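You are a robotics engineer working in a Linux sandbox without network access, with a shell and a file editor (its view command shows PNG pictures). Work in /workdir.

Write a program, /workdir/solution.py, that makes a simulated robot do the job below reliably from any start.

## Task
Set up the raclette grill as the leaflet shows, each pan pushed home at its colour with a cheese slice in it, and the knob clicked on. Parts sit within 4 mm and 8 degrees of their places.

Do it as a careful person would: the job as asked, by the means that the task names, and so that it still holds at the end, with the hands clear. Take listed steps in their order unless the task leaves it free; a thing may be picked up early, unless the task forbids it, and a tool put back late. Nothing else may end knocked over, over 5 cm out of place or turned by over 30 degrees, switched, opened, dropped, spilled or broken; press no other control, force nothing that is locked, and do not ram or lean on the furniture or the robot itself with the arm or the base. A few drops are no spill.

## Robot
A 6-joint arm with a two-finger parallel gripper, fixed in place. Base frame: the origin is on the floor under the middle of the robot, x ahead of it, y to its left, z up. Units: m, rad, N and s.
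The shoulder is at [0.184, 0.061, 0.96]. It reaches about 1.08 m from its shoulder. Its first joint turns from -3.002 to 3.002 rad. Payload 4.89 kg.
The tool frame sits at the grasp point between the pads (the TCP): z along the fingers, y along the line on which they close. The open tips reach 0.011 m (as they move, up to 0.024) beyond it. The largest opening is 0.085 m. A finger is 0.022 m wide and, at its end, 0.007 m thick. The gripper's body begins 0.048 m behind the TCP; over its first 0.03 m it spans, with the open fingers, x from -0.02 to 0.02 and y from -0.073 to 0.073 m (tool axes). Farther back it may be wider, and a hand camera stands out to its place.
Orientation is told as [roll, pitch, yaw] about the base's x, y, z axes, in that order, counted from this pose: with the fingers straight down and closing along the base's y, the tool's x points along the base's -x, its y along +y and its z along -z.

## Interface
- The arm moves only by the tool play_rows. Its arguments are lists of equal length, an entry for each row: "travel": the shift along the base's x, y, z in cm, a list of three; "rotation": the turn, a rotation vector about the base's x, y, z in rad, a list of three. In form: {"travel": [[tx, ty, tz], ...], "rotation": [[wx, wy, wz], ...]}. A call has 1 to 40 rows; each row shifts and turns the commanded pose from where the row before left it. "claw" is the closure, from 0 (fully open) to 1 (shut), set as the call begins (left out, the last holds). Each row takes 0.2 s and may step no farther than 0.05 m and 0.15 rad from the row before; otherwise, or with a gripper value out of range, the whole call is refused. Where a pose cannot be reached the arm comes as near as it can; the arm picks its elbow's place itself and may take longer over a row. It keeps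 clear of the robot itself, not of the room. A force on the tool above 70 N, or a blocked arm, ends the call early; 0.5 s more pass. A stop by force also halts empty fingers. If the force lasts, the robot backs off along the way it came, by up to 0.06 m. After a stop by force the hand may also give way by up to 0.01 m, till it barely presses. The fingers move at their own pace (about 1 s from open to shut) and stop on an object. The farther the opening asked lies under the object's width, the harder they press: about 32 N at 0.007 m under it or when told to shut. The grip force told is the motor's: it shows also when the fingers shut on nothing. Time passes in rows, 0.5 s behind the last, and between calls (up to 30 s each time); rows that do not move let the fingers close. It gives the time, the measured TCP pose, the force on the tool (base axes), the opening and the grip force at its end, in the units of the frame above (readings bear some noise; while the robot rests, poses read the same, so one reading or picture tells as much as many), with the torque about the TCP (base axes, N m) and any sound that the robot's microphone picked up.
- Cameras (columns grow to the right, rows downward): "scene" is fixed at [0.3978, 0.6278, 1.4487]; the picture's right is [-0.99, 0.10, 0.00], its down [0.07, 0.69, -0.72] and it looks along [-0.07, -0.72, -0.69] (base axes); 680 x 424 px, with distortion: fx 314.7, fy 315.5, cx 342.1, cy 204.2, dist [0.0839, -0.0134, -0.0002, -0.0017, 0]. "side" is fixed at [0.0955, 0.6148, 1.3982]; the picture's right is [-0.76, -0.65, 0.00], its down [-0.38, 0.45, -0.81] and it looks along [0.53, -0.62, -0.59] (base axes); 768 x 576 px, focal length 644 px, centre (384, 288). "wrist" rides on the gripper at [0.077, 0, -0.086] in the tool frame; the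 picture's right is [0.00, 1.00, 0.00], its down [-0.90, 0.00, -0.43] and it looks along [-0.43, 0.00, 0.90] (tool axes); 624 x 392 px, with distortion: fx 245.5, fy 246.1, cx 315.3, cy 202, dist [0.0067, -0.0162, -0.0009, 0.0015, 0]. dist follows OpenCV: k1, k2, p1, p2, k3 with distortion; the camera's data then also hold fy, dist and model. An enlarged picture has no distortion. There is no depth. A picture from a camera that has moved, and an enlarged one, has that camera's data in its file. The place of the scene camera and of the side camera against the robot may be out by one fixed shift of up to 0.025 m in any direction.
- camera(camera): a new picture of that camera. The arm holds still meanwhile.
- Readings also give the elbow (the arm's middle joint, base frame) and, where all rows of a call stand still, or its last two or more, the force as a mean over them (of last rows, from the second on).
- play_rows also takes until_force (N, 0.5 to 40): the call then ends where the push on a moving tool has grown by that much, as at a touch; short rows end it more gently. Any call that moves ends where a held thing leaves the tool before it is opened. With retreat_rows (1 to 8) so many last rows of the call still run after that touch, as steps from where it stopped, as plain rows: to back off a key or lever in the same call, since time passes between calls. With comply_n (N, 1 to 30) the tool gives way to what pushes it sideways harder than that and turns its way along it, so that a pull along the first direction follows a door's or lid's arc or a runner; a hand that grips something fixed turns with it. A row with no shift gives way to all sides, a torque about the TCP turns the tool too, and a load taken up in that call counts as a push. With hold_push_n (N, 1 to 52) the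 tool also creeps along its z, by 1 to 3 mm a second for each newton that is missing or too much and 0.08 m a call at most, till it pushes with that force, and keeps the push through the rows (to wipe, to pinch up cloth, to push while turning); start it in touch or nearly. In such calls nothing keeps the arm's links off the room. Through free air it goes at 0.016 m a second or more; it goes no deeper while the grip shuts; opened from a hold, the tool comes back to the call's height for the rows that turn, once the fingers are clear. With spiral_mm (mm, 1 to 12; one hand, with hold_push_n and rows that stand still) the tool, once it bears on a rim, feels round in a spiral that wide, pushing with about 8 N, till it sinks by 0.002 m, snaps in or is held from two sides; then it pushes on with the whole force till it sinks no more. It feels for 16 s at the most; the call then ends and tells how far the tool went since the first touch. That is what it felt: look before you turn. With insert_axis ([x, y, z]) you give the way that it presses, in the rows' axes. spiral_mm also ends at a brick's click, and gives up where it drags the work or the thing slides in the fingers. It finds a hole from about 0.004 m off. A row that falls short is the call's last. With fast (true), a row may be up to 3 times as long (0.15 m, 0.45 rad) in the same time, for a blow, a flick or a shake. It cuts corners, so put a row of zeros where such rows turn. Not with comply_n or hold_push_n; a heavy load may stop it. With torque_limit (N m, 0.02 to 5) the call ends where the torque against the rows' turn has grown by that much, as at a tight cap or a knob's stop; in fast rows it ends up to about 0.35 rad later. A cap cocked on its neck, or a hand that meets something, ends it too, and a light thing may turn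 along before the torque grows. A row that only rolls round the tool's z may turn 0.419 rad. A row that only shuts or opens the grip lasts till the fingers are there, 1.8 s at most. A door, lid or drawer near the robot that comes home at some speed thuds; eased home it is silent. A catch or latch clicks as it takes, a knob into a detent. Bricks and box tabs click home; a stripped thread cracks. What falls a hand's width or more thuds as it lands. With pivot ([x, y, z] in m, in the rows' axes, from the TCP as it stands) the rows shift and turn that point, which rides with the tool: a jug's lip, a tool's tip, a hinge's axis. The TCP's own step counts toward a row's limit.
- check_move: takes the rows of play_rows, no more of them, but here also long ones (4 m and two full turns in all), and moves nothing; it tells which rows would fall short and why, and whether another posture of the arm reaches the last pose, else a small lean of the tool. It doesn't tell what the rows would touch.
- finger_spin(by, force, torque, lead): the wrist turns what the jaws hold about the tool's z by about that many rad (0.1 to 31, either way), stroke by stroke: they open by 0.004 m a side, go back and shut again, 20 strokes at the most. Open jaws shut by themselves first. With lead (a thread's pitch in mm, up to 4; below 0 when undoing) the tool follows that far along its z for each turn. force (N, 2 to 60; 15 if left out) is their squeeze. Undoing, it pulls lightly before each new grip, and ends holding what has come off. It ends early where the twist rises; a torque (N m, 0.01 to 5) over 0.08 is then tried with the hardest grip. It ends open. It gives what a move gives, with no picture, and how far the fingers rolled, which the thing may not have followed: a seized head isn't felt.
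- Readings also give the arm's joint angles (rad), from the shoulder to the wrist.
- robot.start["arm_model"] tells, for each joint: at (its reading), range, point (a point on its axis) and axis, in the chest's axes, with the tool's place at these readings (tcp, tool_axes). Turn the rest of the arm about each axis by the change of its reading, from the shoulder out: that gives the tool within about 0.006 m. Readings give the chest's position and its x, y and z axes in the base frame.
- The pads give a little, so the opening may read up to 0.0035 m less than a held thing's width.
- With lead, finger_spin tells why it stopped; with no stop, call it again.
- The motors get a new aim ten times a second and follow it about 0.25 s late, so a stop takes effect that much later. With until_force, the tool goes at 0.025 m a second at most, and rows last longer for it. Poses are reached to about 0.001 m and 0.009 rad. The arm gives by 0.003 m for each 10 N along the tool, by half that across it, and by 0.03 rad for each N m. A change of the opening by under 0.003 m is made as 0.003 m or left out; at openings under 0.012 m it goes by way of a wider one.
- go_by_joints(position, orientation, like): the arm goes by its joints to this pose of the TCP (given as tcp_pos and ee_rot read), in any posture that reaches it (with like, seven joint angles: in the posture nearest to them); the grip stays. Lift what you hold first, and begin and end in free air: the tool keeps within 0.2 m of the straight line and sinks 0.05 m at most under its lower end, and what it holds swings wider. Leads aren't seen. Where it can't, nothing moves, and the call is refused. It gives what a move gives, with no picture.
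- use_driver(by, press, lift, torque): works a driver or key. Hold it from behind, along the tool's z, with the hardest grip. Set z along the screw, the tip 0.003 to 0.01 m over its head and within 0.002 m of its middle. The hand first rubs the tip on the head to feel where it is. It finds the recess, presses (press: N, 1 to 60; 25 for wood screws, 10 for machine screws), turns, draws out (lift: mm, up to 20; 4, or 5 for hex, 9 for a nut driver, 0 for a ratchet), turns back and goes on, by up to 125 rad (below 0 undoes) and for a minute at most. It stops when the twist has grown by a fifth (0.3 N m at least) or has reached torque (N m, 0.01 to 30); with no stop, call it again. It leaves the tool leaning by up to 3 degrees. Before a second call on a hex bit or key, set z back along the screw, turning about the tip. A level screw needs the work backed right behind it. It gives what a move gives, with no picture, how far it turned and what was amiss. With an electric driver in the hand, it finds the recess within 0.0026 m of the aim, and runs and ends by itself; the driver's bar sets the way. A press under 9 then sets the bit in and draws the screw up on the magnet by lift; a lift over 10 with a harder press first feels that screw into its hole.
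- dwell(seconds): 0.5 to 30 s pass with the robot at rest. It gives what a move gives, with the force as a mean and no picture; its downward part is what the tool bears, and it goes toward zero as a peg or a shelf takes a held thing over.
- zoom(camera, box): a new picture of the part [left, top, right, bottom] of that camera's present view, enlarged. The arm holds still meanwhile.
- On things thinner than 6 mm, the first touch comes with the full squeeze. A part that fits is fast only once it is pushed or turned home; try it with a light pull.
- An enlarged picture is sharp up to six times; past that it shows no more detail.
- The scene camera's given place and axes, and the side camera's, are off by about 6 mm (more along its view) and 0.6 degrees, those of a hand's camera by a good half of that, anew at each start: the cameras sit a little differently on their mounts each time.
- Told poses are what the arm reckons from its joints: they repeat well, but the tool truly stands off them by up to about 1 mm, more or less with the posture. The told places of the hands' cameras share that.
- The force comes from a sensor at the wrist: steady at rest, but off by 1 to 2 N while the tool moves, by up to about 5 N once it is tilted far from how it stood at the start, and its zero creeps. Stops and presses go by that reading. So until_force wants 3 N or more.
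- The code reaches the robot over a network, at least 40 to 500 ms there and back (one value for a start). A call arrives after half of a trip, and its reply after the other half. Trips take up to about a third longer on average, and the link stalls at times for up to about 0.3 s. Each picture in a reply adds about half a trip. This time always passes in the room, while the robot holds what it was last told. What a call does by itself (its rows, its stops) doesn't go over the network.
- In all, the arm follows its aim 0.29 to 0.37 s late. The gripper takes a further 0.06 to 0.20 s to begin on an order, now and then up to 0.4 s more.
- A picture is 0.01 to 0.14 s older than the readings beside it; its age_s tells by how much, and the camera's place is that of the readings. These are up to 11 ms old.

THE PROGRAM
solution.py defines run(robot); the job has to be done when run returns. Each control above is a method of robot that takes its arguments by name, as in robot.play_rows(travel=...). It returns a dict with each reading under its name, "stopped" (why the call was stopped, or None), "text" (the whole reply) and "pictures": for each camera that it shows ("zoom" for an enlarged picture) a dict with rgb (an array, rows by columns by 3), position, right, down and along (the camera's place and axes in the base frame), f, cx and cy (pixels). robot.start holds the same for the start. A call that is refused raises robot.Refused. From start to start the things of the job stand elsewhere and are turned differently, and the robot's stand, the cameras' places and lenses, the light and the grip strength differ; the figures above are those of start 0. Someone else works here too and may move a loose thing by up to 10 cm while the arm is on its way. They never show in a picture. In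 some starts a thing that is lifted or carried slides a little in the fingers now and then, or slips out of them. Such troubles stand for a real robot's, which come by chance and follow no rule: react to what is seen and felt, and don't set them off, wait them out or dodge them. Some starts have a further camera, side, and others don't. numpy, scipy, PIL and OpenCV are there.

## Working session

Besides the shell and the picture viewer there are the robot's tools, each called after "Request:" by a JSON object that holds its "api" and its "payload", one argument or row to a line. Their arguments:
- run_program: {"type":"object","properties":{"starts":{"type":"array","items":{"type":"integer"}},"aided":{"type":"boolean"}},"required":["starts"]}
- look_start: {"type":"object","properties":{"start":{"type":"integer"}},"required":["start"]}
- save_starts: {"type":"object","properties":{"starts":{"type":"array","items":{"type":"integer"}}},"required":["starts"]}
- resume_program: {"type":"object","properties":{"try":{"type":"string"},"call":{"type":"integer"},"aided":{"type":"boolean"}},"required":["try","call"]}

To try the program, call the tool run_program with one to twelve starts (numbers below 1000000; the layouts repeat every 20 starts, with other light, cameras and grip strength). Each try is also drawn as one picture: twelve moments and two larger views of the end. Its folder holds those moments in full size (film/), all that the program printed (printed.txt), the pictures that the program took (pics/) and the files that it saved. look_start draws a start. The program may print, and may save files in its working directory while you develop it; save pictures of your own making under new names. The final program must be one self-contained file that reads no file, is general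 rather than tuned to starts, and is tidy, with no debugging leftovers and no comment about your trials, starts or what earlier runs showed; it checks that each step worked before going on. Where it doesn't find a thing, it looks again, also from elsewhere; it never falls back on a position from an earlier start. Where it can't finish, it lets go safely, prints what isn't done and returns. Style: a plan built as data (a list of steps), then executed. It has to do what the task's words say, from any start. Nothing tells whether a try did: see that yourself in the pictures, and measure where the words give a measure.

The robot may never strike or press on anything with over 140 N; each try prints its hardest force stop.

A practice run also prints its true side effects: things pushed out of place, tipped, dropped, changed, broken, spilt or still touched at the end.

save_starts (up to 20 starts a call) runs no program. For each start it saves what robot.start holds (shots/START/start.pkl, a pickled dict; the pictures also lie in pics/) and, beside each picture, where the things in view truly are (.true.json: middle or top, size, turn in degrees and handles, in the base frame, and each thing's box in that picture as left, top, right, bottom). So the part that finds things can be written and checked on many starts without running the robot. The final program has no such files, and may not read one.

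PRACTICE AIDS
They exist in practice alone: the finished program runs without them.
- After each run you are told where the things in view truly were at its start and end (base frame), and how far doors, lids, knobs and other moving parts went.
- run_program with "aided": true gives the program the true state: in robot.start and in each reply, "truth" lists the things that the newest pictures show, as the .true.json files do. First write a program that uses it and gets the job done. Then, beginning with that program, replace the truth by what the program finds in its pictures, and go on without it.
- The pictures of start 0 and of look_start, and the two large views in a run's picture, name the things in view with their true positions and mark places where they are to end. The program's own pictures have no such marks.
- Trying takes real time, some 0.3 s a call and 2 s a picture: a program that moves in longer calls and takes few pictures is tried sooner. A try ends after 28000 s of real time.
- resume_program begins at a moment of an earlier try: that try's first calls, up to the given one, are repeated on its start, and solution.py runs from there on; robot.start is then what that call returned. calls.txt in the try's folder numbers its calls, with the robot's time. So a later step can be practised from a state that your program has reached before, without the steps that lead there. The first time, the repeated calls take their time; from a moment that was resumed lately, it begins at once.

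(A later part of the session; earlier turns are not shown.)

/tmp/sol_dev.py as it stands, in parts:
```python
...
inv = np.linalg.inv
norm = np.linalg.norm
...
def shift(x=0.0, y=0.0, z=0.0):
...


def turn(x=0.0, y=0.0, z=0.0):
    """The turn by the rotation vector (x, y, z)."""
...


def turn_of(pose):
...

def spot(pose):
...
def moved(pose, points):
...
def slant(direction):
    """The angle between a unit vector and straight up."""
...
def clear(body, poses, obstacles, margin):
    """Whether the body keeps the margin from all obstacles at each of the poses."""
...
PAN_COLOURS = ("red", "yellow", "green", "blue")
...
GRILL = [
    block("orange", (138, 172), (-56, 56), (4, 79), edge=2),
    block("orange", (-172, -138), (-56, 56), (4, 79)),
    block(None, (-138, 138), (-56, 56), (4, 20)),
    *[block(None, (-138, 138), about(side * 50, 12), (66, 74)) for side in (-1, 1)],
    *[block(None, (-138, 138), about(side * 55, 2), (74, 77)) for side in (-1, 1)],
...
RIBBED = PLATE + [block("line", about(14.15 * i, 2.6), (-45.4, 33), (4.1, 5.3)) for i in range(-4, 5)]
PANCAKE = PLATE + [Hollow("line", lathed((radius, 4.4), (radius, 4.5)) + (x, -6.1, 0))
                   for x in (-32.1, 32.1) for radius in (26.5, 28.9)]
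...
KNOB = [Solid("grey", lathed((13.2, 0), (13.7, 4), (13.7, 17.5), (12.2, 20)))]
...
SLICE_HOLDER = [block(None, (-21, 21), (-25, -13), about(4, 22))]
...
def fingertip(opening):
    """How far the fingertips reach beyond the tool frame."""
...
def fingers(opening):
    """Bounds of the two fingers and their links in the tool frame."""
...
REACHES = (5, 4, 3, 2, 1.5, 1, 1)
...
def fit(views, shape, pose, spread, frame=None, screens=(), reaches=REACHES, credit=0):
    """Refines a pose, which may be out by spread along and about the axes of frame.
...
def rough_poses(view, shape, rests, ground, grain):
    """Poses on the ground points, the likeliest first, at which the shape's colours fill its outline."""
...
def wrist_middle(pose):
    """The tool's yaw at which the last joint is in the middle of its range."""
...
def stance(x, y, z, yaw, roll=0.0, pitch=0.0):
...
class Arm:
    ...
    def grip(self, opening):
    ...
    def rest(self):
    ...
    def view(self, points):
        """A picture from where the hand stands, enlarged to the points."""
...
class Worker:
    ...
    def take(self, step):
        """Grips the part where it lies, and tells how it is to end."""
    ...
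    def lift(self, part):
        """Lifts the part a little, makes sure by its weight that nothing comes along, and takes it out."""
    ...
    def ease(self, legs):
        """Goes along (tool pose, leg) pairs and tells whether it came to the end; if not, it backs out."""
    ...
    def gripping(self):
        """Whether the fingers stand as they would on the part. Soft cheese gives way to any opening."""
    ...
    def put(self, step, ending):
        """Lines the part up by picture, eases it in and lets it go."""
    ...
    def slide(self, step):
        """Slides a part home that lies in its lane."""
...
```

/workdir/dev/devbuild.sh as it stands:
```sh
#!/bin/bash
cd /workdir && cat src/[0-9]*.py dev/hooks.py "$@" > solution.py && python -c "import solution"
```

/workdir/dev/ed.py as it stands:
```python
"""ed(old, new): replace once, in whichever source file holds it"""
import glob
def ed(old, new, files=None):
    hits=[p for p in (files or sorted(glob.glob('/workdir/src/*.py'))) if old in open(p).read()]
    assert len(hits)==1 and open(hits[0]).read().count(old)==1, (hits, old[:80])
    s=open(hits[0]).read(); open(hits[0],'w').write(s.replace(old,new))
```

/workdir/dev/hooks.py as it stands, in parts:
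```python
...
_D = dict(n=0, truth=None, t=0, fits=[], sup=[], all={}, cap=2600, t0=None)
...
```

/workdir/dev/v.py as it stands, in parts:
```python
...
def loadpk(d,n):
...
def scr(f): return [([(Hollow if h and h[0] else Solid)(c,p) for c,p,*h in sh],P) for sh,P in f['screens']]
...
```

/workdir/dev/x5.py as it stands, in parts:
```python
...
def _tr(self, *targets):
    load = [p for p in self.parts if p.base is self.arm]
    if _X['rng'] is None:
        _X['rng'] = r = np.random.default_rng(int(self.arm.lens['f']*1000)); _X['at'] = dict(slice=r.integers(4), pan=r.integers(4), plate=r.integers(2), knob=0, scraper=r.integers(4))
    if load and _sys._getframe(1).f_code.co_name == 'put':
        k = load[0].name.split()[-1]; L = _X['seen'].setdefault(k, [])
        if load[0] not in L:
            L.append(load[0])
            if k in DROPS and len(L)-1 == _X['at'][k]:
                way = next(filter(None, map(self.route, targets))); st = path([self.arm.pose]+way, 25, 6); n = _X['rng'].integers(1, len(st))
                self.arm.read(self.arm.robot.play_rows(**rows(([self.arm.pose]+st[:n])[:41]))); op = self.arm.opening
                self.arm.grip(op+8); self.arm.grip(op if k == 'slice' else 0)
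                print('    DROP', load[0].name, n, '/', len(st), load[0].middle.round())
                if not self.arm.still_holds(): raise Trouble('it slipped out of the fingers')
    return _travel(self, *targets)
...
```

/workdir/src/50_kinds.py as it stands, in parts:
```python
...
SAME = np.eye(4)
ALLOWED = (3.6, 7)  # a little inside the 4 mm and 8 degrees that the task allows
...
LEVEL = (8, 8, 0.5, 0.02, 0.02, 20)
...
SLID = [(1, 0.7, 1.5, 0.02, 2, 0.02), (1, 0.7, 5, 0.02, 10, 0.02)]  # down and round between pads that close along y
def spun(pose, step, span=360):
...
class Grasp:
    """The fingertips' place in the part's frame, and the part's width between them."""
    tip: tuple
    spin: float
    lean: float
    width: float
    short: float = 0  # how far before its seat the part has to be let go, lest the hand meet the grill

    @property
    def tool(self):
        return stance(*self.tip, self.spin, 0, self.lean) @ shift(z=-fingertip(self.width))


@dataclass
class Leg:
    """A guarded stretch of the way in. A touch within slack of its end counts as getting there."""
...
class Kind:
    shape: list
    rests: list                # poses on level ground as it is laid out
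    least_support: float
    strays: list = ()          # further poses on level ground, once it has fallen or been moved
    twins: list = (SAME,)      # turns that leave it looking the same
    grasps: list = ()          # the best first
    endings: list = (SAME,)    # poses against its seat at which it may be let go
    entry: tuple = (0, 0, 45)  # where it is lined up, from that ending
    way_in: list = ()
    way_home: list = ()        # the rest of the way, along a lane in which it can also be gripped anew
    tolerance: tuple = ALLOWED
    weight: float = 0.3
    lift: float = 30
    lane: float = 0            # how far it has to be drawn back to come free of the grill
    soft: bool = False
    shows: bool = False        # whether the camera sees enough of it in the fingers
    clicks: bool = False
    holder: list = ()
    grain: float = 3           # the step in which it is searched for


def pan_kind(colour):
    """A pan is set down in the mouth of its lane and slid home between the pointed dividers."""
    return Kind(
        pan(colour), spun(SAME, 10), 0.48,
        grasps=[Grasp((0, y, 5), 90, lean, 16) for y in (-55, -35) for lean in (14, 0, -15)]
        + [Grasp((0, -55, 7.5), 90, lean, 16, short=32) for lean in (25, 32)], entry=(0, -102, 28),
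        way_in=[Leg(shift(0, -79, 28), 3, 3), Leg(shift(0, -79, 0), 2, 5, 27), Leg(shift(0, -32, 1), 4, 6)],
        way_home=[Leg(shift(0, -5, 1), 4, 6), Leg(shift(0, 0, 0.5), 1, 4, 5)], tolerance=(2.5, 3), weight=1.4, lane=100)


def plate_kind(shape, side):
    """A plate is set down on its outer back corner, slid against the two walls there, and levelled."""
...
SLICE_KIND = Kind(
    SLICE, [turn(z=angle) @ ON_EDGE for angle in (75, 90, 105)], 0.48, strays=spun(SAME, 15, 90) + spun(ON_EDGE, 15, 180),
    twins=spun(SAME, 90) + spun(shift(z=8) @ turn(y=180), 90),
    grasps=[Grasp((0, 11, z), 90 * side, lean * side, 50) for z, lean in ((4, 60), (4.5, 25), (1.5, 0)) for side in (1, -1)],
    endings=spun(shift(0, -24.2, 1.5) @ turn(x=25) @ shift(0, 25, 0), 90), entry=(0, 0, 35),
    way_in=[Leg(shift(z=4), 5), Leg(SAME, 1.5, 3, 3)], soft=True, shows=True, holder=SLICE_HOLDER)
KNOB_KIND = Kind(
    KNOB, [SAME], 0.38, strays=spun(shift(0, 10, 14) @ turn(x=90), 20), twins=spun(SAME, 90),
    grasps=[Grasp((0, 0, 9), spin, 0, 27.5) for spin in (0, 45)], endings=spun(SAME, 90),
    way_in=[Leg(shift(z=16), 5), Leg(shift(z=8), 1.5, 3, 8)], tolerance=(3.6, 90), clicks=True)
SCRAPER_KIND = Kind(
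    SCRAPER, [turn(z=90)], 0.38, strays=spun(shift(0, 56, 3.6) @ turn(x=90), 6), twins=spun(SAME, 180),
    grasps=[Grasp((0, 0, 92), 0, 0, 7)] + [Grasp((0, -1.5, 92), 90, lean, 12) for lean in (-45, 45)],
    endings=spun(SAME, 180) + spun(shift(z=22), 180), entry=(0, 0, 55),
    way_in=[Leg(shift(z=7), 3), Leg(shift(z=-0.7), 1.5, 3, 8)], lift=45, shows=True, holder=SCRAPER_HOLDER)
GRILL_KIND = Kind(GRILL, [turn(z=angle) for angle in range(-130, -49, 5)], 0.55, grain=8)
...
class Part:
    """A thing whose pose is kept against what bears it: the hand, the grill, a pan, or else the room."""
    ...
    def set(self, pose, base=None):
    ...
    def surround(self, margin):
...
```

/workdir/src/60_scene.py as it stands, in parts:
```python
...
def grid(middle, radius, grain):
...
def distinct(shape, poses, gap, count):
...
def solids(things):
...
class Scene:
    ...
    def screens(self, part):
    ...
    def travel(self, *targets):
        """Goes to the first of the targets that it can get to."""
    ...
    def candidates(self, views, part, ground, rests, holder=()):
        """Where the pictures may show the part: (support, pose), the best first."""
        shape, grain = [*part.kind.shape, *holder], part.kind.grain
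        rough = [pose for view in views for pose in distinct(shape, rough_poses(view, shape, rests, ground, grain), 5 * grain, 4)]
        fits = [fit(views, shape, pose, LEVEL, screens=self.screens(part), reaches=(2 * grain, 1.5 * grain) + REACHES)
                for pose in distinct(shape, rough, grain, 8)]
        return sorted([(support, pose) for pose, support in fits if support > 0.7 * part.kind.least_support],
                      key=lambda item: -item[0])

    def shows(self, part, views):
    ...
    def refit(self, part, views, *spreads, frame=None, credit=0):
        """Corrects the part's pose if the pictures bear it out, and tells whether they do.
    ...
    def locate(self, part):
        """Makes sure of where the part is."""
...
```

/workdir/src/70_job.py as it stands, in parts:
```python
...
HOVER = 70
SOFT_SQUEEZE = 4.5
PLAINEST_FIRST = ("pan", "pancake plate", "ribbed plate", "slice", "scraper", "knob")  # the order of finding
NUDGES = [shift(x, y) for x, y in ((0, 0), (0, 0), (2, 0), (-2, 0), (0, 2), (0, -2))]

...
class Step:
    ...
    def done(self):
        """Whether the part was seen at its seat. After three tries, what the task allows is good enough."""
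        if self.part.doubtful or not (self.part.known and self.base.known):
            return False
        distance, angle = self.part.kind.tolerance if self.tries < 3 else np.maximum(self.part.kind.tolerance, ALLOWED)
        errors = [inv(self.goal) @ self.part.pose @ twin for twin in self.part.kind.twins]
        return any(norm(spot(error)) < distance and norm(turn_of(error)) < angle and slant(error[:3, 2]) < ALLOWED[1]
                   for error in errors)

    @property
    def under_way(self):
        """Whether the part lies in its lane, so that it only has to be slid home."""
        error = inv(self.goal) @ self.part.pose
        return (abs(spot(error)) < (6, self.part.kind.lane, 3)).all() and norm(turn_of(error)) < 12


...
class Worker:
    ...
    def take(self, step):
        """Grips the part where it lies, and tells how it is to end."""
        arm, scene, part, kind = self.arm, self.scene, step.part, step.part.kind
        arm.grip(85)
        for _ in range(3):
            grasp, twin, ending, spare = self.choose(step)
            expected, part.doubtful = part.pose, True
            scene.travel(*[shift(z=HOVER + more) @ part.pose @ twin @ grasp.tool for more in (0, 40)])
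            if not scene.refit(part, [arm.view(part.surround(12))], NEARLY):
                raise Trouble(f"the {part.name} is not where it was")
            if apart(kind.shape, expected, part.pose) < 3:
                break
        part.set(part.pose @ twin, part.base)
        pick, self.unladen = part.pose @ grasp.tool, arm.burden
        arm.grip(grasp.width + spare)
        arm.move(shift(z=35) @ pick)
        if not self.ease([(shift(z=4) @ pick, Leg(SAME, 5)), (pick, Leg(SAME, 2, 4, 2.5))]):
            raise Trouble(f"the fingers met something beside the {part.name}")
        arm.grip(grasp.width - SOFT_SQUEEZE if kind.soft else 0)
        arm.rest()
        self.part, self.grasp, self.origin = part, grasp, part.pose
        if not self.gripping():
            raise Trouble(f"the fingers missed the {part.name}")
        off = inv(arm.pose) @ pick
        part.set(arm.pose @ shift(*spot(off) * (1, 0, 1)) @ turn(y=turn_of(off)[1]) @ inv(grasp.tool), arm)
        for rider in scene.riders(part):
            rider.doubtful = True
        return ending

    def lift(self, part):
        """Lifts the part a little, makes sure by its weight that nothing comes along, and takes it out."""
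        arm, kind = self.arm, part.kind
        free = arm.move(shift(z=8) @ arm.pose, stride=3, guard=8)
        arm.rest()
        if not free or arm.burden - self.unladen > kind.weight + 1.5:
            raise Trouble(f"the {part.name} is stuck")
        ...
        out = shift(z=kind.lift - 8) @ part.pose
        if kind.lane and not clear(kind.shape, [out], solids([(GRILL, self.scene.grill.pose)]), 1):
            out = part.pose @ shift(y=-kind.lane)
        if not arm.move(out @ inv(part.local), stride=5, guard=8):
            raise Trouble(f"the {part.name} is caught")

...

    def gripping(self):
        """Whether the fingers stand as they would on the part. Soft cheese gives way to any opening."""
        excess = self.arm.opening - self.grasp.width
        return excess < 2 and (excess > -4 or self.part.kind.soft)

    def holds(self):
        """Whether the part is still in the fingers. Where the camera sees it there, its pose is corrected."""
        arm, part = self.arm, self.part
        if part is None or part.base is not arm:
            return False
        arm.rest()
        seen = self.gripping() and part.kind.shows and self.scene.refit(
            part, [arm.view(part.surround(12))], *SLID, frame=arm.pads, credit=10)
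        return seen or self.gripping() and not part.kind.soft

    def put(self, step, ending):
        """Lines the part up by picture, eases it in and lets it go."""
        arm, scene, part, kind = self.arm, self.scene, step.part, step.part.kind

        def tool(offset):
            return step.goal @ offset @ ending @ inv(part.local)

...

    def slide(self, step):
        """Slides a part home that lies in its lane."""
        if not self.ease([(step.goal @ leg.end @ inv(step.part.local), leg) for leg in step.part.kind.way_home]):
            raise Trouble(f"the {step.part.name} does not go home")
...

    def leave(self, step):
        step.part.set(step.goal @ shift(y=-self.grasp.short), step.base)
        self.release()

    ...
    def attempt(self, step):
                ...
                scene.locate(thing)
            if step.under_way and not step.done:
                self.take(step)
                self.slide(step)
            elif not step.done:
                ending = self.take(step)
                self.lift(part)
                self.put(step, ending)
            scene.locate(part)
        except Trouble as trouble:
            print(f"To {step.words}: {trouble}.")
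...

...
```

```bash
cd /workdir/dev; export OMP_NUM_THREADS=1; grep -v '^$' ../runs/022_start4/printed.txt | sed -n '/DROP ribbed/,/ribbed plate on try 4/p;/DROP knob/,/knob on try 3/p;/DROP scraper/,/2 in its slot try 3/p' | cut -c1-200 | grep -v "study grill"; grep -v '^$' ../runs/022_start8/printed.txt | sed -n '/DROP scraper/,/2 in its slot try 3/p' | cut -c1-200| grep -v "study grill"; grep -v '^$' ../runs/022_start11/printed.txt | sed -n '/DROP scraper/,/2 in its slot try 3/p' | cut -c1-200| grep -v "study grill"; for s in 0 7 15; do grep -A22 "DROP scraper" ../runs/022_start$s/printed.txt | grep "choose\|TOUCH" | head -3; done
```

```text
    DROP ribbed plate 17 / 21 [623.  35. 880.]
To set the ribbed plate on: it slipped out of the fingers.
    UNDONE [82.4  5.5 51.8] [ 0.1  0.3 17.9]
[885s] set the ribbed plate on try 2
    FAIL study ribbed v[101, 102] sup 0.28(max 0.29) d [0. 0. 0.] [-0. -0. -0.] err [-10.8  -4.7  46.5] yaw -1.0 tilt 0.3/0
    FAIL study ribbed v[103, 104] sup 0.23(max 0.31) d [0. 0. 0.] [-0. -0. -0.] err [-10.8  -4.7  46.5] yaw -1.0 tilt 0.3/0
    candidates ribbed plate v[105, 106] [(0.4, [657.0, 51.0, 819.0], 0), (0.34, [642.0, 44.0, 819.0], 0), (0.34, [657.0, 51.0, 819.0], 0)] truth [([0.634, 0.04, 0.833], -66.0, 0)]
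    fit study ribbed v[107, 108] sup 0.40->0.45#10 d [-12.1  -4.3  -0.1] [-0.8 -0.6  0.3] err [11.2  7.1 -0.3] yaw -0.2 tilt 1.0/0
    choose 0 pick [686.  65. 855. -66.   0.  -1.] put [655. 121. 849. -85.   0.   0.] 16
    FAIL take ribbed v[109] sup 0.38(max 0.39) d [0. 0. 0.] [0. 0. 0.] err [11.2  7.1 -0.3] yaw -0.2 tilt 1.0/0
To set the ribbed plate on: the ribbed plate is not where it was.
    UNDONE [72.9 28.6  5.1] [ 0.4 -0.9 18.7]
[958s] set the ribbed plate on try 3
    fit study ribbed v[112, 113] sup 0.46 d [-0.2 -0.2 -0. ] [ 0.   0.  -0.1] err [11.   6.9 -0.3] yaw -0.3 tilt 1.0/0
    choose 0 pick [686.  65. 855. -66.   0.  -1.] put [655. 121. 849. -85.   0.   0.] 16
    FAIL take ribbed v[114] sup 0.37(max 0.39) d [0. 0. 0.] [-0. -0.  0.] err [11.   6.9 -0.3] yaw -0.3 tilt 1.0/0
To set the ribbed plate on: the ribbed plate is not where it was.
    UNDONE [73.2 28.3  5. ] [ 0.4 -0.9 18.5]
[991s] set the ribbed plate on try 4
    DROP knob 12 / 18 [ 676. -210.  876.]
To click the knob on: it slipped out of the fingers.
    UNDONE [107.9  50.4  47. ] [-0.2 -0.1 -1.5]
[2123s] click the knob on try 2
    FAIL study knob v[215, 216] sup 0.01(max 0.01) d [0. 0. 0.] [ 0. -0. -0.] err [ -1.3  -0.4 119.7] yaw -0.3 tilt 0.3/0
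    FAIL study knob v[217, 218] sup 0.03(max 0.05) d [0. 0. 0.] [ 0. -0. -0.] err [ -1.3  -0.4 119.7] yaw -0.3 tilt 0.3/0
    candidates knob v[219, 220] [(0.59, [684.0, -208.0, 760.0], 90), (0.58, [669.0, -201.0, 760.0], 90), (0.52, [677.0, -199.0, 760.0], 90)] truth [([0.677, -0.21, 0.756], -86.0, 0)]
    fit study knob v[221, 222] sup 0.42->0.59#17 d [ 2.7  0.1 -4.9] [-0.1 19.7  6.4] err [-0.6  0.7 -0.8] yaw 10.5 tilt 70.7/0
To click the knob on: there is no way to grip the knob.
    UNDONE [105.2  60.7 -66.8] [70.2  9.   5.7]
[2186s] click the knob on try 3
    DROP scraper 5 / 30 [ 600. -357.  927.]
To stand scraper 2 in its slot: it slipped out of the fingers.
    UNDONE [ -67.1 -557.2   91.8] [  0.1  -0.1 -89.9]
[2347s] stand scraper 2 in its slot try 2
    FAIL study scraper v[243, 244] sup 0.03(max 0.08) d [0. 0. 0.] [-0. -0. -0.] err [-55.4  23.9 125.4] yaw 4.3 tilt 0.1/1
    FAIL study scraper v[245, 246] sup 0.07(max 0.15) d [0. 0. 0.] [-0. -0. -0.] err [-55.4  23.9 125.4] yaw 4.3 tilt 0.1/1
    candidates scraper v[247, 248] [(0.65, [544.0, -338.0, 750.0], 90), (0.64, [544.0, -338.0, 750.0], 90), (0.53, [553.0, -317.0, 750.0], 90)] truth [([0.711, -0.38, 0.802], -89.0, 1), ([0.655, -0.38
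    fit study scraper v[249, 250] sup 0.69->0.86#17 d [-1.4 -0.3  5.6] [ 1.2 -0.6  0.1] err [0.5 0.4 0.3] yaw 0.1 tilt 88.7/89
To stand scraper 2 in its slot: there is no way to grip the scraper.
    UNDONE [-121.9 -533.2  -25.5] [-87.2  19.2 -19.9]
[2411s] stand scraper 2 in its slot try 3
    DROP scraper 6 / 33 [ 548. -223.  987.]
To stand scraper 2 in its slot: it slipped out of the fingers.
    UNDONE [ -57.8 -571.   151. ] [-0.3 -0.3 84.6]
[1390s] stand scraper 2 in its slot try 2
    FAIL study scraper v[150, 151] sup 0.02(max 0.06) d [0. 0. 0.] [ 0.  0. -0.] err [-55.7   0.1 184.5] yaw 0.5 tilt 0.4/1
    FAIL study scraper v[152, 153] sup 0.06(max 0.19) d [0. 0. 0.] [ 0.  0. -0.] err [-55.7   0.1 184.5] yaw 0.5 tilt 0.4/1
    candidates scraper v[154, 155] [(0.64, [577.0, -209.0, 749.0], 90), (0.63, [577.0, -208.0, 749.0], 90), (0.45, [575.0, -233.0, 749.0], 90)] truth [([0.661, -0.224, 0.802], -90.0, 0), ([0.604, -0.2
    fit study scraper v[156, 157] sup 0.75 d [ 0.4 -0.3  0.1] [ 0.  -0.   0.7] err [-1.4 -0.2  0.4] yaw -0.9 tilt 90.0/89
To stand scraper 2 in its slot: there is no way to grip the scraper.
    UNDONE [ -28.4 -560.3  -30.1] [-89.7   8.5  -8.5]
[1456s] stand scraper 2 in its slot try 3
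    DROP scraper 5 / 29 [ 602. -300.  938.]
To stand scraper 2 in its slot: it slipped out of the fingers.
    UNDONE [ -64.4 -545.6  101.7] [ -0.2   0.3 -85.7]
[1910s] stand scraper 2 in its slot try 2
    FAIL study scraper v[201, 202] sup 0.08(max 0.12) d [0. 0. 0.] [-0. -0. -0.] err [-54.8  24.7 135.7] yaw 4.2 tilt 0.3/1
    FAIL study scraper v[203, 204] sup 0.15(max 0.21) d [0. 0. 0.] [-0. -0. -0.] err [-54.8  24.7 135.7] yaw 4.2 tilt 0.3/1
    candidates scraper v[205, 206] [(0.66, [631.0, -268.0, 750.0], 90), (0.66, [632.0, -268.0, 750.0], 90), (0.64, [632.0, -269.0, 750.0], 90)] truth [([0.711, -0.325, 0.802], -90.0, 1), ([0.657, -0.3
    fit study scraper v[207, 208] sup 0.76 d [-0.   0.2  0.1] [0.  0.  0.1] err [0.1 0.7 0.7] yaw -0.1 tilt 90.0/89
To stand scraper 2 in its slot: there is no way to grip the scraper.
    UNDONE [ -34.9 -513.3  -30.3] [-89.6 -10.1  10.2]
[1982s] stand scraper 2 in its slot try 3
    choose 0 pick [ 544. -423.  863.  -90.    3.   -0.] put [606. 146. 896.   1.   0.   0.] 16
    move 1.5/3N TOUCH short [-0.1 -0.4  1.4] F [0.8, -0.2, 0.9] op 6.8 g 31.8
    choose 0 pick [ 605. -424.  862.  -90.    0.    0.] put [579. 145. 896.   1.   0.   0.] 16
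    choose 0 pick [ 504. -239.  863.  -89.   -2.   -0.] put [567. 345. 896.  -0.   0.  -0.] 16
    choose 0 pick [ 556. -237.  863.  -88.    0.    0.] put [540. 345. 897.  -0.   0.  -0.] 16
    choose 0 pick [ 548. -273.  863.  -91.   -0.    0.] put [589. 308. 896.   0.   0.   0.] 16
    move 1.5/3N TOUCH short [ 0.2 -0.1  0.7] F [0.3, -1.0, -0.5] op 6.8 g 42.6
    choose 0 pick [ 603. -273.  863.  -90.    0.    0.] put [562. 308. 897.   0.   0.   0.] 16
```

```bash
cd /workdir/dev; cat off.py | head -70
```

```text
from t import *
import json
class Stub:
    class Refused(Exception): pass
    def __init__(s,st): s.start=st
    def check_move(s,**k): return {'text':'every row is in reach'}
def world(n):
    st=pickle.load(open(f'/workdir/shots/{n}/start.pkl','rb')); T={}
    for f in glob.glob(f'/workdir/shots/{n}/pics/*.true.json'):
        for t in json.load(open(f))['things']: T[(t['name'],tuple(t['centre']))]=t
    items=sorted([true_pose(t) for t in T.values()],key=lambda i:i[2][0,3])
    sc=Scene(Arm(Stub(st))); G=[p for k,_,p in items if k=='grill'][0]; sc.grill.set(G); sc.table=G
    P={k:p for k,_,p in items}
    sc.trays=[shift(*((spot(P['red'])+spot(P['blue']))/2+[0,34,-6])),shift(*(np.mean([spot(p) for k,_,p in items if k=='scraper'],0)+[20,88,-6]))]; sc.trays[1][0,3]=sc.trays[0][0,3]
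    sc.table=shift(*np.mean(sc.trays,0)[:2,3],740)@turn(z=-90)
    plan=make_plan(sc.grill,PAN_COLOURS); sc.parts=[s.part for s in plan]
    left=list(items)
    for part in sc.parts:
        i=[j for j,(k,_,p) in enumerate(left) if k in part.name]
        if not i: print('no',part.name); continue
        p=left.pop(i[0])[2]; part.set(p); part.doubtful=False
        if part.kind.holder: sc.holders.append((part.kind.holder,p))
    return sc,plan
def gaps(body,pose,obs):
    r=[(round(b.at(pose).gap(o),1),i,o.middle.round().tolist()) for i,b in enumerate(body) for o in obs]; return sorted(r)[:3]
if __name__=='__main__':
  for n in sys.argv[1:]:
    sc,plan=world(int(n)); w=Worker(sc); out=[]
    for step in plan:
        if not step.part.known: continue
        try:
            g,tw,e,sp=w.choose(step); out.append(f"{step.part.kind.grasps.index(g)}{'' if sp==16 else '*'}")
            if len(sys.argv)==2: print(step.words,g,bearing(step.part.pose@tw@g.tool).round(),bearing(step.goal@e@g.tool).round(),sp)
        except Trouble as t:
            print(step.words,t); k=step.part.kind; g=k.grasps[0]
            tw=min(k.twins,key=lambda tw:slant(-(step.part.pose@tw@g.tool)[:3,2])+abs(bearing(step.part.pose@tw@g.tool)[3])/10)
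            print('  pick',bearing(step.part.pose@tw@g.tool).round(),gaps(sc.arm.body(g.width+16),step.part.pose@tw@g.tool,sc.obstacles()))
            for e in k.endings: print('  put',bearing(step.goal@e@g.tool).round(),gaps(sc.arm.body(g.width+6),step.goal@e@g.tool,sc.obstacles([step.part])))
        step.part.set(step.goal,step.base)
    print(n,' '.join(out))
```

```bash
cd /workdir/dev; export OMP_NUM_THREADS=1; python v.py 022_start4 107 221 249; cp ../v/a.png ../v/b.png; python v.py 022_start8 156 157 154; python - <<'E'
import cv2,numpy as np
cv2.imwrite('/workdir/v/a.png',np.vstack([cv2.imread('/workdir/v/b.png'),cv2.imread('/workdir/v/a.png')]))
E
```

```text
(no output)
```

View /workdir/v/a.png

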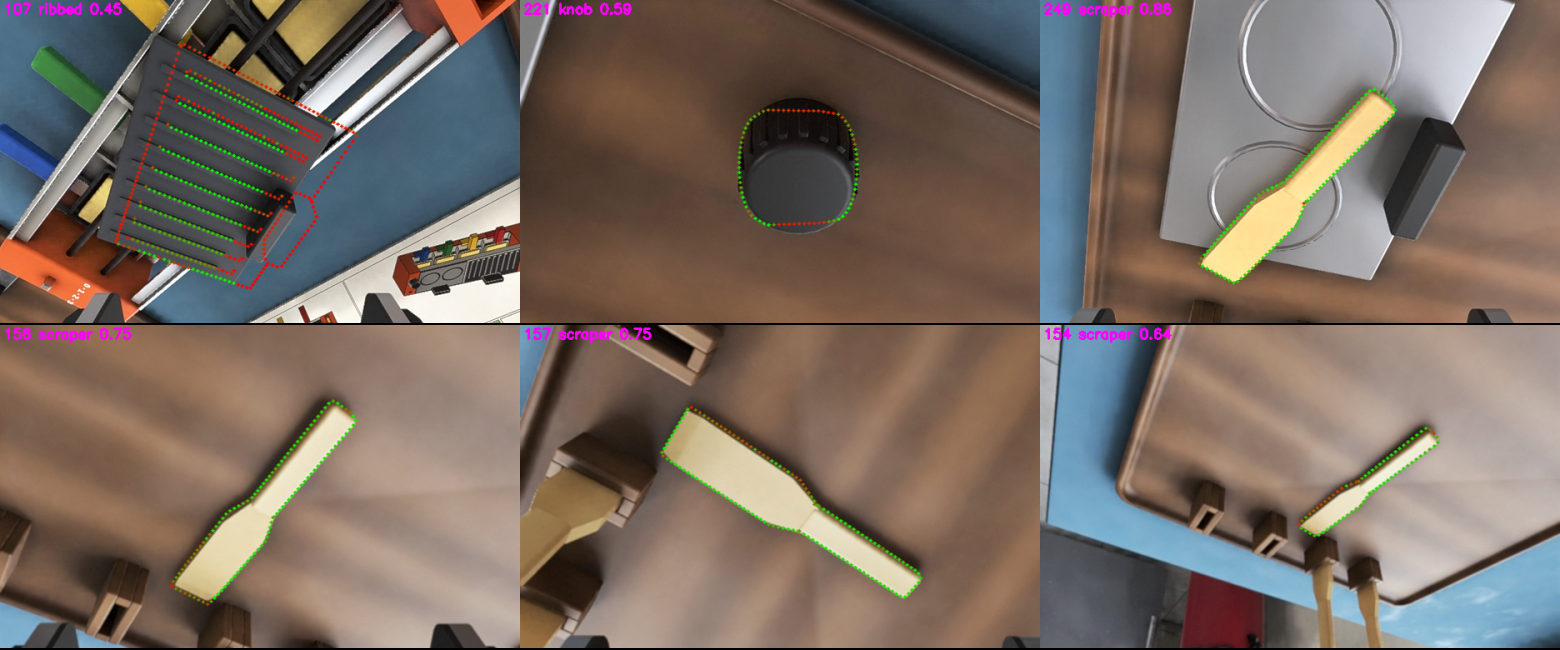

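```bash
cd /workdir/dev; export OMP_NUM_THREADS=1; python - <<'E'
from ed import ed
ed("    shows: bool = False        # whether the camera sees enough of it in the fingers\n","")
ed("soft=True, shows=True, holder","soft=True, holder")
ed("lift=45, shows=True, holder","lift=45, holder")
ed("    KNOB, [SAME], 0.38, strays=spun(shift(0, 10, 14) @ turn(x=90), 20), twins=spun(SAME, 90),","    KNOB, [SAME], 0.38, twins=spun(SAME, 90),")
ed("grasps=[Grasp((0, 0, 92), 0, 0, 7)] + [Grasp((0, -1.5, 92), 90, lean, 12) for lean in (-45, 45)],",
   "grasps=[Grasp((0, 0, 92), 0, 0, 7)]\n    + [Grasp((0, 4, z), 90 * side, lean * side, 12) for z in (98, 75) for lean in (45, 40, 50) for side in (1, -1)],")
ed('''    def gripping(self):
        """Whether the fingers stand as they would on the part. Soft cheese gives way to any opening."""
        excess = self.arm.opening - self.grasp.width
        return excess < 2 and (excess > -4 or self.part.kind.soft)

    def holds(self):
        """Whether the part is still in the fingers. Where the camera sees it there, its pose is corrected."""
        arm, part = self.arm, self.part
        if part is None or part.base is not arm:
            return False
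        arm.rest()
        seen = self.gripping() and part.kind.shows and self.scene.refit(
            part, [arm.view(part.surround(12))], *SLID, frame=arm.pads, credit=10)
        return seen or self.gripping() and not part.kind.soft
''','''    def gripping(self):
        """Whether the fingers stand as they would on the part. Soft cheese gives way to any opening."""
        self.arm.rest()
        excess = self.arm.opening - self.grasp.width
        return excess < 2 and (excess > -4 or self.part.kind.soft)

    def holds(self):
        """Whether the part is still in the fingers. For cheese a picture tells, and also how it has slid."""
        arm, part = self.arm, self.part
        if part is None or part.base is not arm or not self.gripping():
            return False
        return not part.kind.soft or self.scene.refit(part, [arm.view(part.surround(12))], *SLID, frame=arm.pads, credit=10)
''')
ed("""        arm.rest()
        self.part, self.grasp, self.origin = part, grasp, part.pose
""","""        self.part, self.grasp, self.origin = part, grasp, part.pose
""")
ed('''        rough = [pose for view in views for pose in distinct(shape, rough_poses(view, shape, rests, ground, grain), 5 * grain, 4)]
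        fits = [fit(views, shape, pose, LEVEL, screens=self.screens(part), reaches=(2 * grain, 1.5 * grain) + REACHES)
                for pose in distinct(shape, rough, grain, 8)]
        return sorted([(support, pose) for pose, support in fits if support > 0.7 * part.kind.least_support],
                      key=lambda item: -item[0])
''','''
        def refined(poses):
            fits = [fit(views, shape, pose, LEVEL, None, self.screens(part), (2 * grain, 1.5 * grain) + REACHES) for pose in poses]
            return sorted([(support, pose) for pose, support in fits], key=lambda item: -item[0])

        rough = [pose for view in views for pose in distinct(shape, rough_poses(view, shape, rests, ground, grain), 5 * grain, 4)]
        found = refined(distinct(shape, rough, grain, 8))
        for _ in range(2):  # parallel edges can hold a fit beside the true place, so the best is tried from all round
            if found and 0.25 < found[0][0] < 0.6:
                found = refined([found[0][1]] + [shift(*moved(turn(z=angle), (2.5 * grain, 0, 0))) @ found[0][1]
                                                 for angle in range(0, 360, 60)])[:1] + found[1:]
        return [(support, pose) for support, pose in found if support > 0.7 * part.kind.least_support]
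''')
E
cat > /tmp/s.py <<'E'
from v import *
class A: pass
KIND=dict(grill=GRILL_KIND,ribbed=plate_kind(RIBBED,-1),pancake=plate_kind(PANCAKE,1),slice=SLICE_KIND,knob=KNOB_KIND,scraper=SCRAPER_KIND,**{c:pan_kind(c) for c in PAN_COLOURS})
for d in sorted(glob.glob('/workdir/runs/022*')):
    F=fits(d)
    for f in F:
        if f['who']=='search' and f['name'] in ('ribbed','knob'):
            V=[loadpk(d,n) for n in f['v']]; k=KIND[f['name']]; S_=scr(f); sc=Scene(A()); sc.screens=lambda p:S_
            T=[t for t in V[0].truth if f['name'] in t['name']]
            if not T: continue
            c=1000*np.array(T[0]['centre']); p=Part('x',k)
            h=dict(ribbed=819,knob=746)[f['name']]; g=grid(np.r_[c[:2],h],120,k.grain)
            R=sc.candidates(V,p,g,k.rests); o=[]
            for s,q in R[:2]: p.set(q); o.append((round(float(s),2),(p.middle-c).round(1).tolist()))
            print(d[-7:],f['name'],f['v'],round(f['sup'],2),c,o)
E
PYTHONPATH=$PYTHONPATH:/workdir/dev python /tmp/s.py
```

```text
_start0 ribbed [117, 118] 0.3 [609.  14. 833.] [(0.58, [0.9, -0.4, -0.9]), (0.48, [-17.4, -0.8, -0.6])]
_start0 ribbed [121, 122] 0.12 [609.  14. 833.] [(0.7, [0.6, -0.8, -0.8]), (0.63, [-17.1, -1.1, -0.8])]
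_start0 ribbed [123, 124] 0.45 [609.  14. 833.] [(0.6, [1.1, -0.9, -0.6]), (0.49, [0.8, -0.9, -0.4])]
_start0 knob [142, 143] 0.73 [ 642. -271.  756.] [(0.71, [-0.4, -0.8, -0.0])]
start11 ribbed [103, 104] 0.33 [672. 112. 833.] [(0.59, [0.3, 1.0, 0.7]), (0.49, [0.6, 1.5, 0.1])]
start11 ribbed [109, 110] 0.25 [672. 112. 833.] [(0.75, [0.7, 1.2, -0.1]), (0.63, [0.7, 1.1, -0.0])]
start11 ribbed [111, 112] 0.65 [672. 112. 833.] [(0.71, [1.0, 1.6, -0.2]), (0.62, [0.9, 1.6, -0.2])]
start11 knob [130, 131] 0.63 [ 694. -170.  756.] [(0.62, [-0.1, 0.4, -0.0])]
start15 ribbed [93, 94] 0.23 [596. 153. 833.] [(0.62, [-0.6, 0.4, -0.3]), (0.47, [-0.6, -0.7, -0.2])]
start15 ribbed [95, 96] 0.61 [596. 153. 833.] [(0.64, [-0.9, -0.4, 0.0]), (0.54, [-0.9, -0.4, 0.0])]
start15 knob [114, 115] 0.61 [625. -99. 756.] [(0.64, [-1.7, -0.4, 0.0])]
_start4 ribbed [105, 106] 0.4 [634.  40. 833.] [(0.65, [0.2, 1.3, -0.2]), (0.55, [0.1, 1.2, -0.2])]
_start4 knob [219, 220] 0.59 [ 677. -210.  756.] [(0.73, [-0.6, 1.0, -0.0]), (0.27, [-77.4, -92.5, -0.0])]
_start7 ribbed [93, 94] 0.38 [574. 209. 833.] [(0.6, [1.1, -0.8, 0.3]), (0.5, [1.2, -0.6, 0.1])]
_start7 ribbed [99, 100] 0.26 [574. 209. 833.] [(0.61, [0.8, -0.1, -0.0]), (0.53, [0.8, -0.1, 0.0])]
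_start7 ribbed [101, 102] 0.32 [574. 209. 833.] [(0.57, [1.9, 0.3, -0.4]), (0.48, [-24.1, 0.5, -0.4])]
_start7 ribbed [107, 108] 0.67 [574. 209. 833.] [(0.7, [1.0, 0.6, -0.4]), (0.49, [-24.4, 1.5, -0.3])]
_start7 knob [126, 127] 0.68 [592. -71. 756.] [(0.67, [-0.2, -0.4, 0.0])]
_start8 ribbed [105, 106] 0.31 [576. 199. 833.] [(0.53, [0.4, -1.0, -0.3]), (0.46, [0.4, -1.0, -0.3])]
_start8 ribbed [109, 110] 0.48 [576. 199. 833.] [(0.66, [0.7, -0.8, -0.6]), (0.66, [0.7, -0.8, -0.6])]
_start8 ribbed [115, 116] 0.56 [576. 199. 833.] [(0.6, [-0.2, -0.6, -0.8]), (0.56, [-0.3, -0.6, -0.6])]
_start8 knob [134, 135] 0.71 [618. -60. 756.] [(0.71, [-2.0, -0.7, -0.0])]
```

```bash
cd /workdir/dev; export OMP_NUM_THREADS=1; python - <<'E'
from ed import ed
ed('''        errors = [inv(self.goal) @ self.part.pose @ twin for twin in self.part.kind.twins]
        return any(norm(spot(error)) < distance and norm(turn_of(error)) < angle and slant(error[:3, 2]) < ALLOWED[1]
                   for error in errors)
''','''        return any(norm(spot(error)) < distance and norm(turn_of(error)) < angle and slant(error[:3, 2]) < ALLOWED[1]
                   for error in self.errors)
''')
ed('''    @property
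    def done(self):
''','''    @property
    def errors(self):
        return [inv(self.goal) @ self.part.pose @ twin for twin in self.part.kind.twins]

    @property
    def done(self):
''')
ed('''        """Whether the part lies in its lane, so that it only has to be slid home."""
        error = inv(self.goal) @ self.part.pose
        return (abs(spot(error)) < (6, self.part.kind.lane, 3)).all() and norm(turn_of(error)) < 12
''','''        """Whether the part lies in its lane or pan, so that it only has to be slid to its seat."""
        return any((abs(spot(error)) < self.part.kind.leeway).all() and norm(turn_of(error)) < 15 for error in self.errors)
''')
ed("    lane: float = 0            # how far it has to be drawn back to come free of the grill\n","")
ed("    tolerance: tuple = ALLOWED\n","    leeway: tuple = (0, 0, 0)  # from how far off its seat it is slid there instead of lifted\n    tolerance: tuple = ALLOWED\n")
ed("Leg(shift(0, 0, 0.5), 1, 4, 5)], tolerance=(2.5, 3), weight=1.4, lane=100)","Leg(shift(0, 0, 0.5), 1, 4, 5)],\n        leeway=(6, 100, 3), tolerance=(2.5, 3), weight=1.4)")
ed("soft=True, holder=SLICE_HOLDER)","leeway=(12, 12, 7), tolerance=(2.3, 7), soft=True, holder=SLICE_HOLDER)")
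ed("""        if kind.lane and not clear(kind.shape, [out], solids([(GRILL, self.scene.grill.pose)]), 1):
            out = part.pose @ shift(y=-kind.lane)
""","""        if kind.way_home and not clear(kind.shape, [out], solids([(GRILL, self.scene.grill.pose)]), 1):
            out = part.pose @ shift(y=-kind.leeway[1])
""")
ed('''        """Slides a part home that lies in its lane."""
        if not self.ease(''','''        """Slides a pan home that lies in its lane."""
        self.take(step)
        if not self.ease(''')
ed('''    def leave(self, step):
''','''    def drag(self, step):
        """Drags a slice to the middle of its pan under a light touch of the fingertips."""
        arm, part = self.arm, step.part
        touch = stance(*part.middle + (0, 0, 4), wrist_middle(part.pose)) @ shift(z=-fingertip(14))
        way = (moved(step.goal, (0, 0, 4)) - part.middle) * (1, 1, 0)
        arm.grip(14)
        self.scene.travel(shift(z=25) @ touch)
        part.doubtful = step.base.doubtful = True
        if self.ease([(shift(z=3) @ touch, Leg(SAME, 4, 3)), (shift(z=-PRESS) @ touch, Leg(SAME, 0.5, 3, 2))]):
            arm.move(shift(*way) @ arm.pose, stride=1, guard=4)
            arm.move(shift(z=25) @ arm.pose, stride=5)
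            part.set(step.goal, step.base)

    def leave(self, step):
''')
ed('''            if step.under_way and not step.done:
                self.take(step)
                self.slide(step)
            elif not step.done:
                ending = self.take(step)
                self.lift(part)
                self.put(step, ending)
            scene.locate(part)
''','''            if not step.done:
                move = self.carry if not step.under_way else self.drag if part.kind.soft else self.slide
                move(step)
                scene.locate(part)
''')
ed('''    def put(self, step, ending):
        """Lines the part up by picture, eases it in and lets it go."""
        arm, scene, part, kind = self.arm, self.scene, step.part, step.part.kind

''','''    def carry(self, step):
        """Takes the part up, lines it up by picture, eases it in and lets it go."""
        arm, scene, part, kind = self.arm, self.scene, step.part, step.part.kind
        ending = self.take(step)
        self.lift(part)

''')
ed("SOFT_SQUEEZE = 4.5\n","SOFT_SQUEEZE = 4.5\nPRESS = 1.5\n")
E
sed -i "s/f_code.co_name == 'put'/f_code.co_name == 'carry'/" x5.py
cat > x6.py <<'E'

# experiment: drag slices
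_mp = make_plan
def make_plan(g, c): return _mp(g, c)[:8:2]
Scene.inspect = lambda s: None
_X = dict(n=0)
_carry = Worker.carry
def _cr(self, step):
    s = step.seat; _X['n'] += 1; step.seat = s @ shift(2.5*(-1)**_X['n'], 2.5*(-1)**(_X['n']//2))
    try: _carry(self, step)
    finally: step.seat = s
Worker.carry = _cr
_drag = Worker.drag
def _dg(self, step):
    global PRESS
    PRESS = [1, 1.5, 2, 2.7][_X['n']-1]; self.arm.rest(); print('    DRAG', PRESS, _D['F']); _drag(self, step)
Worker.drag = _dg
_m2 = Arm.move
def _mm(self, *p, **k):
    ok = _m2(self, *p, **k)
    if k.get('stride', 9) <= 1: self.rest(); print('      rest F', _D['F'])
    return ok
Arm.move = _mm
_run2 = run
def make_plan(g, c):
    P = _mp(g, c)[:8]
    for s in P[1::2]: s.tries = 99
    return P
PLAINEST_FIRST = ("pan", "slice")
E
cd ..; dev/devbuild.sh dev/x6.py
```

```text
(no output)
```

Request:
{"api": "run_program", "payload": {
  "starts": [9,18],
  "aided": true
}}

```text
start 9: the program ran to its end; ended at 497 s after 299 calls; force stops 0; side effects: none; picture: runs/023_start9/film.png
truly, at the start (base frame, m): raclette grill middle [0.503, 0.04, 0.784], turned -90.0 degrees; red raclette pan middle [0.38, 0.325, 0.755], turned 0.0 degrees; yellow raclette pan middle [0.459, 0.325, 0.755], turned 0.0 degrees; green raclette pan middle [0.538, 0.325, 0.755], turned 0.0 degrees; blue raclette pan middle [0.617, 0.324, 0.755], turned 0.0 degrees; raclette slice middle [0.393, 0.447, 0.771], turned -90.0 degrees; raclette slice middle [0.603, 0.447, 0.771], turned -90.0 degrees; raclette slice middle [0.463, 0.447, 0.771], turned -90.0 degrees; raclette slice middle [0.533, 0.447, 0.771], turned -90.0 degrees; ribbed plate middle [0.548, -0.25, 0.76], turned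 -90.0 degrees; pancake plate middle [0.411, -0.25, 0.76], turned -90.0 degrees; cheese scraper middle [0.562, -0.373, 0.802], turned -90.0 degrees; cheese scraper middle [0.506, -0.373, 0.802], turned -90.0 degrees; cheese scraper middle [0.45, -0.373, 0.802], turned -90.0 degrees; cheese scraper middle [0.394, -0.373, 0.802], turned -90.0 degrees; heat knob middle [0.623, -0.37, 0.756], turned -90.0 degrees
truly, at the end (base frame, m): raclette grill middle [0.503, 0.04, 0.784], turned -90.0 degrees; red raclette pan middle [0.38, 0.325, 0.755], turned 0.0 degrees; yellow raclette pan middle [0.458, 0.325, 0.755], turned 0.0 degrees; green raclette pan middle [0.538, 0.325, 0.755], turned 0.0 degrees; blue raclette pan middle [0.615, 0.324, 0.755], turned 0.0 degrees; raclette slice middle [0.615, 0.36, 0.754], turned -90.0 degrees; raclette slice middle [0.383, 0.362, 0.754], turned -90.0 degrees; raclette slice middle [0.538, 0.36, 0.754], turned -90.0 degrees; raclette slice middle [0.459, 0.36, 0.754], turned -90.0 degrees; ribbed plate middle [0.548, -0.25, 0.76], turned -90.0 degrees; pancake plate middle [0.411, -0.25, 0.76], turned -90.0 degrees; cheese scraper middle [0.562, -0.373, 0.802], turned -90.0 degrees; cheese scraper middle [0.506, -0.373, 0.802], turned -90.0 degrees; cheese scraper middle [0.45, -0.373, 0.802], turned -90.0 degrees; cheese scraper middle [0.394, -0.373, 0.802], turned -90.0 degrees; heat knob middle [0.623, -0.37, 0.756], turned -90.0 degrees

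start 18: the program ran to its end; ended at 464 s after 313 calls; force stops 0; side effects: none; picture: runs/023_start18/film.png
truly, at the start (base frame, m): raclette grill middle [0.553, 0.09, 0.784], turned -90.0 degrees; red raclette pan middle [0.429, 0.375, 0.755], turned 0.0 degrees; yellow raclette pan middle [0.508, 0.375, 0.755], turned 0.0 degrees; green raclette pan middle [0.587, 0.375, 0.755], turned 0.0 degrees; blue raclette pan middle [0.666, 0.375, 0.755], turned 0.0 degrees; raclette slice middle [0.443, 0.497, 0.771], turned -90.0 degrees; raclette slice middle [0.653, 0.497, 0.771], turned -90.0 degrees; raclette slice middle [0.513, 0.497, 0.771], turned -90.0 degrees; raclette slice middle [0.583, 0.497, 0.771], turned -90.0 degrees; ribbed plate middle [0.598, -0.2, 0.76], turned -90.0 degrees; pancake plate middle [0.461, -0.2, 0.76], turned -90.0 degrees; cheese scraper middle [0.612, -0.323, 0.802], turned -90.0 degrees; cheese scraper middle [0.556, -0.323, 0.802], turned -90.0 degrees; cheese scraper middle [0.5, -0.323, 0.802], turned -90.0 degrees; cheese scraper middle [0.444, -0.323, 0.802], turned -90.0 degrees; heat knob middle [0.673, -0.32, 0.756], turned -90.0 degrees
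truly, at the end (base frame, m): raclette grill middle [0.553, 0.09, 0.784], turned -90.0 degrees; red raclette pan middle [0.429, 0.375, 0.755], turned 0.0 degrees; yellow raclette pan middle [0.507, 0.375, 0.755], turned 0.0 degrees; green raclette pan middle [0.587, 0.375, 0.755], turned 0.0 degrees; blue raclette pan middle [0.665, 0.375, 0.755], turned 0.0 degrees; raclette slice middle [0.665, 0.411, 0.754], turned -90.0 degrees; raclette slice middle [0.431, 0.412, 0.754], turned -90.0 degrees; raclette slice middle [0.588, 0.411, 0.754], turned -89.0 degrees; raclette slice middle [0.507, 0.409, 0.754], turned -90.0 degrees; ribbed plate middle [0.598, -0.2, 0.76], turned -90.0 degrees; pancake plate middle [0.461, -0.2, 0.76], turned -90.0 degrees; cheese scraper middle [0.612, -0.323, 0.802], turned -90.0 degrees; cheese scraper middle [0.556, -0.323, 0.802], turned -90.0 degrees; cheese scraper middle [0.5, -0.323, 0.802], turned -90.0 degrees; cheese scraper middle [0.444, -0.323, 0.802], turned -90.0 degrees; heat knob middle [0.673, -0.32, 0.756], turned -90.0 degrees
```

```bash
cd /workdir/runs; for s in 9 18; do grep -h "DRAG\|rest F\|TOUCH\|DONE\|^To" 023_start$s/printed.txt | cut -c1-110; echo; done
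```

```text
    UNDONE [-2.7  1.2  0. ] [ 0.  -0.  -0.1]
    DRAG 1 [-0.4, 0.6, 0.0]
      rest F [-0.5, -0.1, 2.5]
      rest F [-0.9, 0.4, 3.0]
    DONE [-0.8  0.5  0. ] [-0. -0.  0.]
    UNDONE [ 2.6 -2.6  0. ] [-0.  -0.   0.3]
    DRAG 1.5 [-0.8, 1.0, 0.1]
      rest F [0.1, 0.2, 2.8]
      rest F [-0.1, -0.8, 3.4]
    DONE [ 0.4 -0.5  0. ] [-0.  -0.   0.2]
    UNDONE [-1.  -3.7  0.2] [-0.5 -0.4  0.1]
    DRAG 2 [-0.4, 1.1, 0.0]
    move 0.5/3N TOUCH short [-0.2  0.8  1.2] F [-0.6, 0.1, 1.8] op 14.5 g 0.0
      rest F [-0.5, 0.2, 1.8]
      rest F [-0.6, -0.1, 1.4]
    DONE [ 0.6  0.  -0.2] [-0.8 -0.3  0.2]
    UNDONE [3.3 1.9 0. ] [-0.  -0.   0.2]
    DRAG 2.7 [-0.7, 0.4, 0.2]
    move 0.5/3N TOUCH short [ 0.6 -0.4  2.3] F [-0.2, -0.2, 2.1] op 13.6 g 0.0
      rest F [-0.2, -0.5, 2.1]
    UNDONE [3.2 1.8 0. ] [-0.  -0.   0.2]
    DRAG 2.7 [-0.6, 0.6, 0.1]
    move 0.5/3N TOUCH short [ 0.2 -0.5  2.3] F [-0.4, 0.8, 2.5] op 13.6 g 0.1
      rest F [-0.7, 0.6, 2.3]
    DONE [3.2 1.6 0. ] [-0.  -0.   0.2]

    UNDONE [-1.7  2.1  0.2] [-0.  -0.2  0.5]
    DRAG 1 [-0.4, 0.8, 0.3]
      rest F [0.8, 0.2, 2.0]
      rest F [0.1, 0.4, 0.6]
    DONE [-0.5  0.4  0. ] [ 0.  -0.   0.4]
    UNDONE [ 2.7 -3.3  0. ] [ 0.  -0.   0.7]
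    DRAG 1.5 [0.0, 0.5, 0.3]
      rest F [0.8, 0.0, 0.7]
      rest F [0.7, 0.5, 0.9]
    UNDONE [ 2.5 -2.8  0. ] [ 0.  -0.   0.7]
    DRAG 1.5 [-0.4, 0.4, 0.5]
      rest F [0.6, 0.2, 2.8]
      rest F [1.0, -1.1, 2.7]
    DONE [0.1 0.4 0. ] [-0.  -0.   0.5]
    UNDONE [-1.5 -3.8  0. ] [ 0.  -0.   0.2]
    DRAG 2 [-0.1, 0.4, 0.9]
    move 0.5/3N TOUCH short [-0.5  0.5  1.6] F [0.6, 0.2, 0.7] op 13.9 g 0.1
      rest F [-0.3, 0.3, 0.9]
      rest F [0.2, 0.0, 0.3]
    UNDONE [-1.2 -3.7  0.1] [-0.6 -0.4  0.2]
    DRAG 2 [-0.7, 0.2, 0.4]
    move 0.5/3N TOUCH short [-0.1 -0.7  1.1] F [0.7, -0.1, 1.2] op 14.4 g 0.0
      rest F [0.9, -0.2, 1.7]
      rest F [0.2, -0.1, 0.9]
    DONE [-0.  -1.4 -0. ] [-0.  -0.   0.2]
    DONE [1.3 1.4 0.1] [-0.  -0.2  0. ]
```

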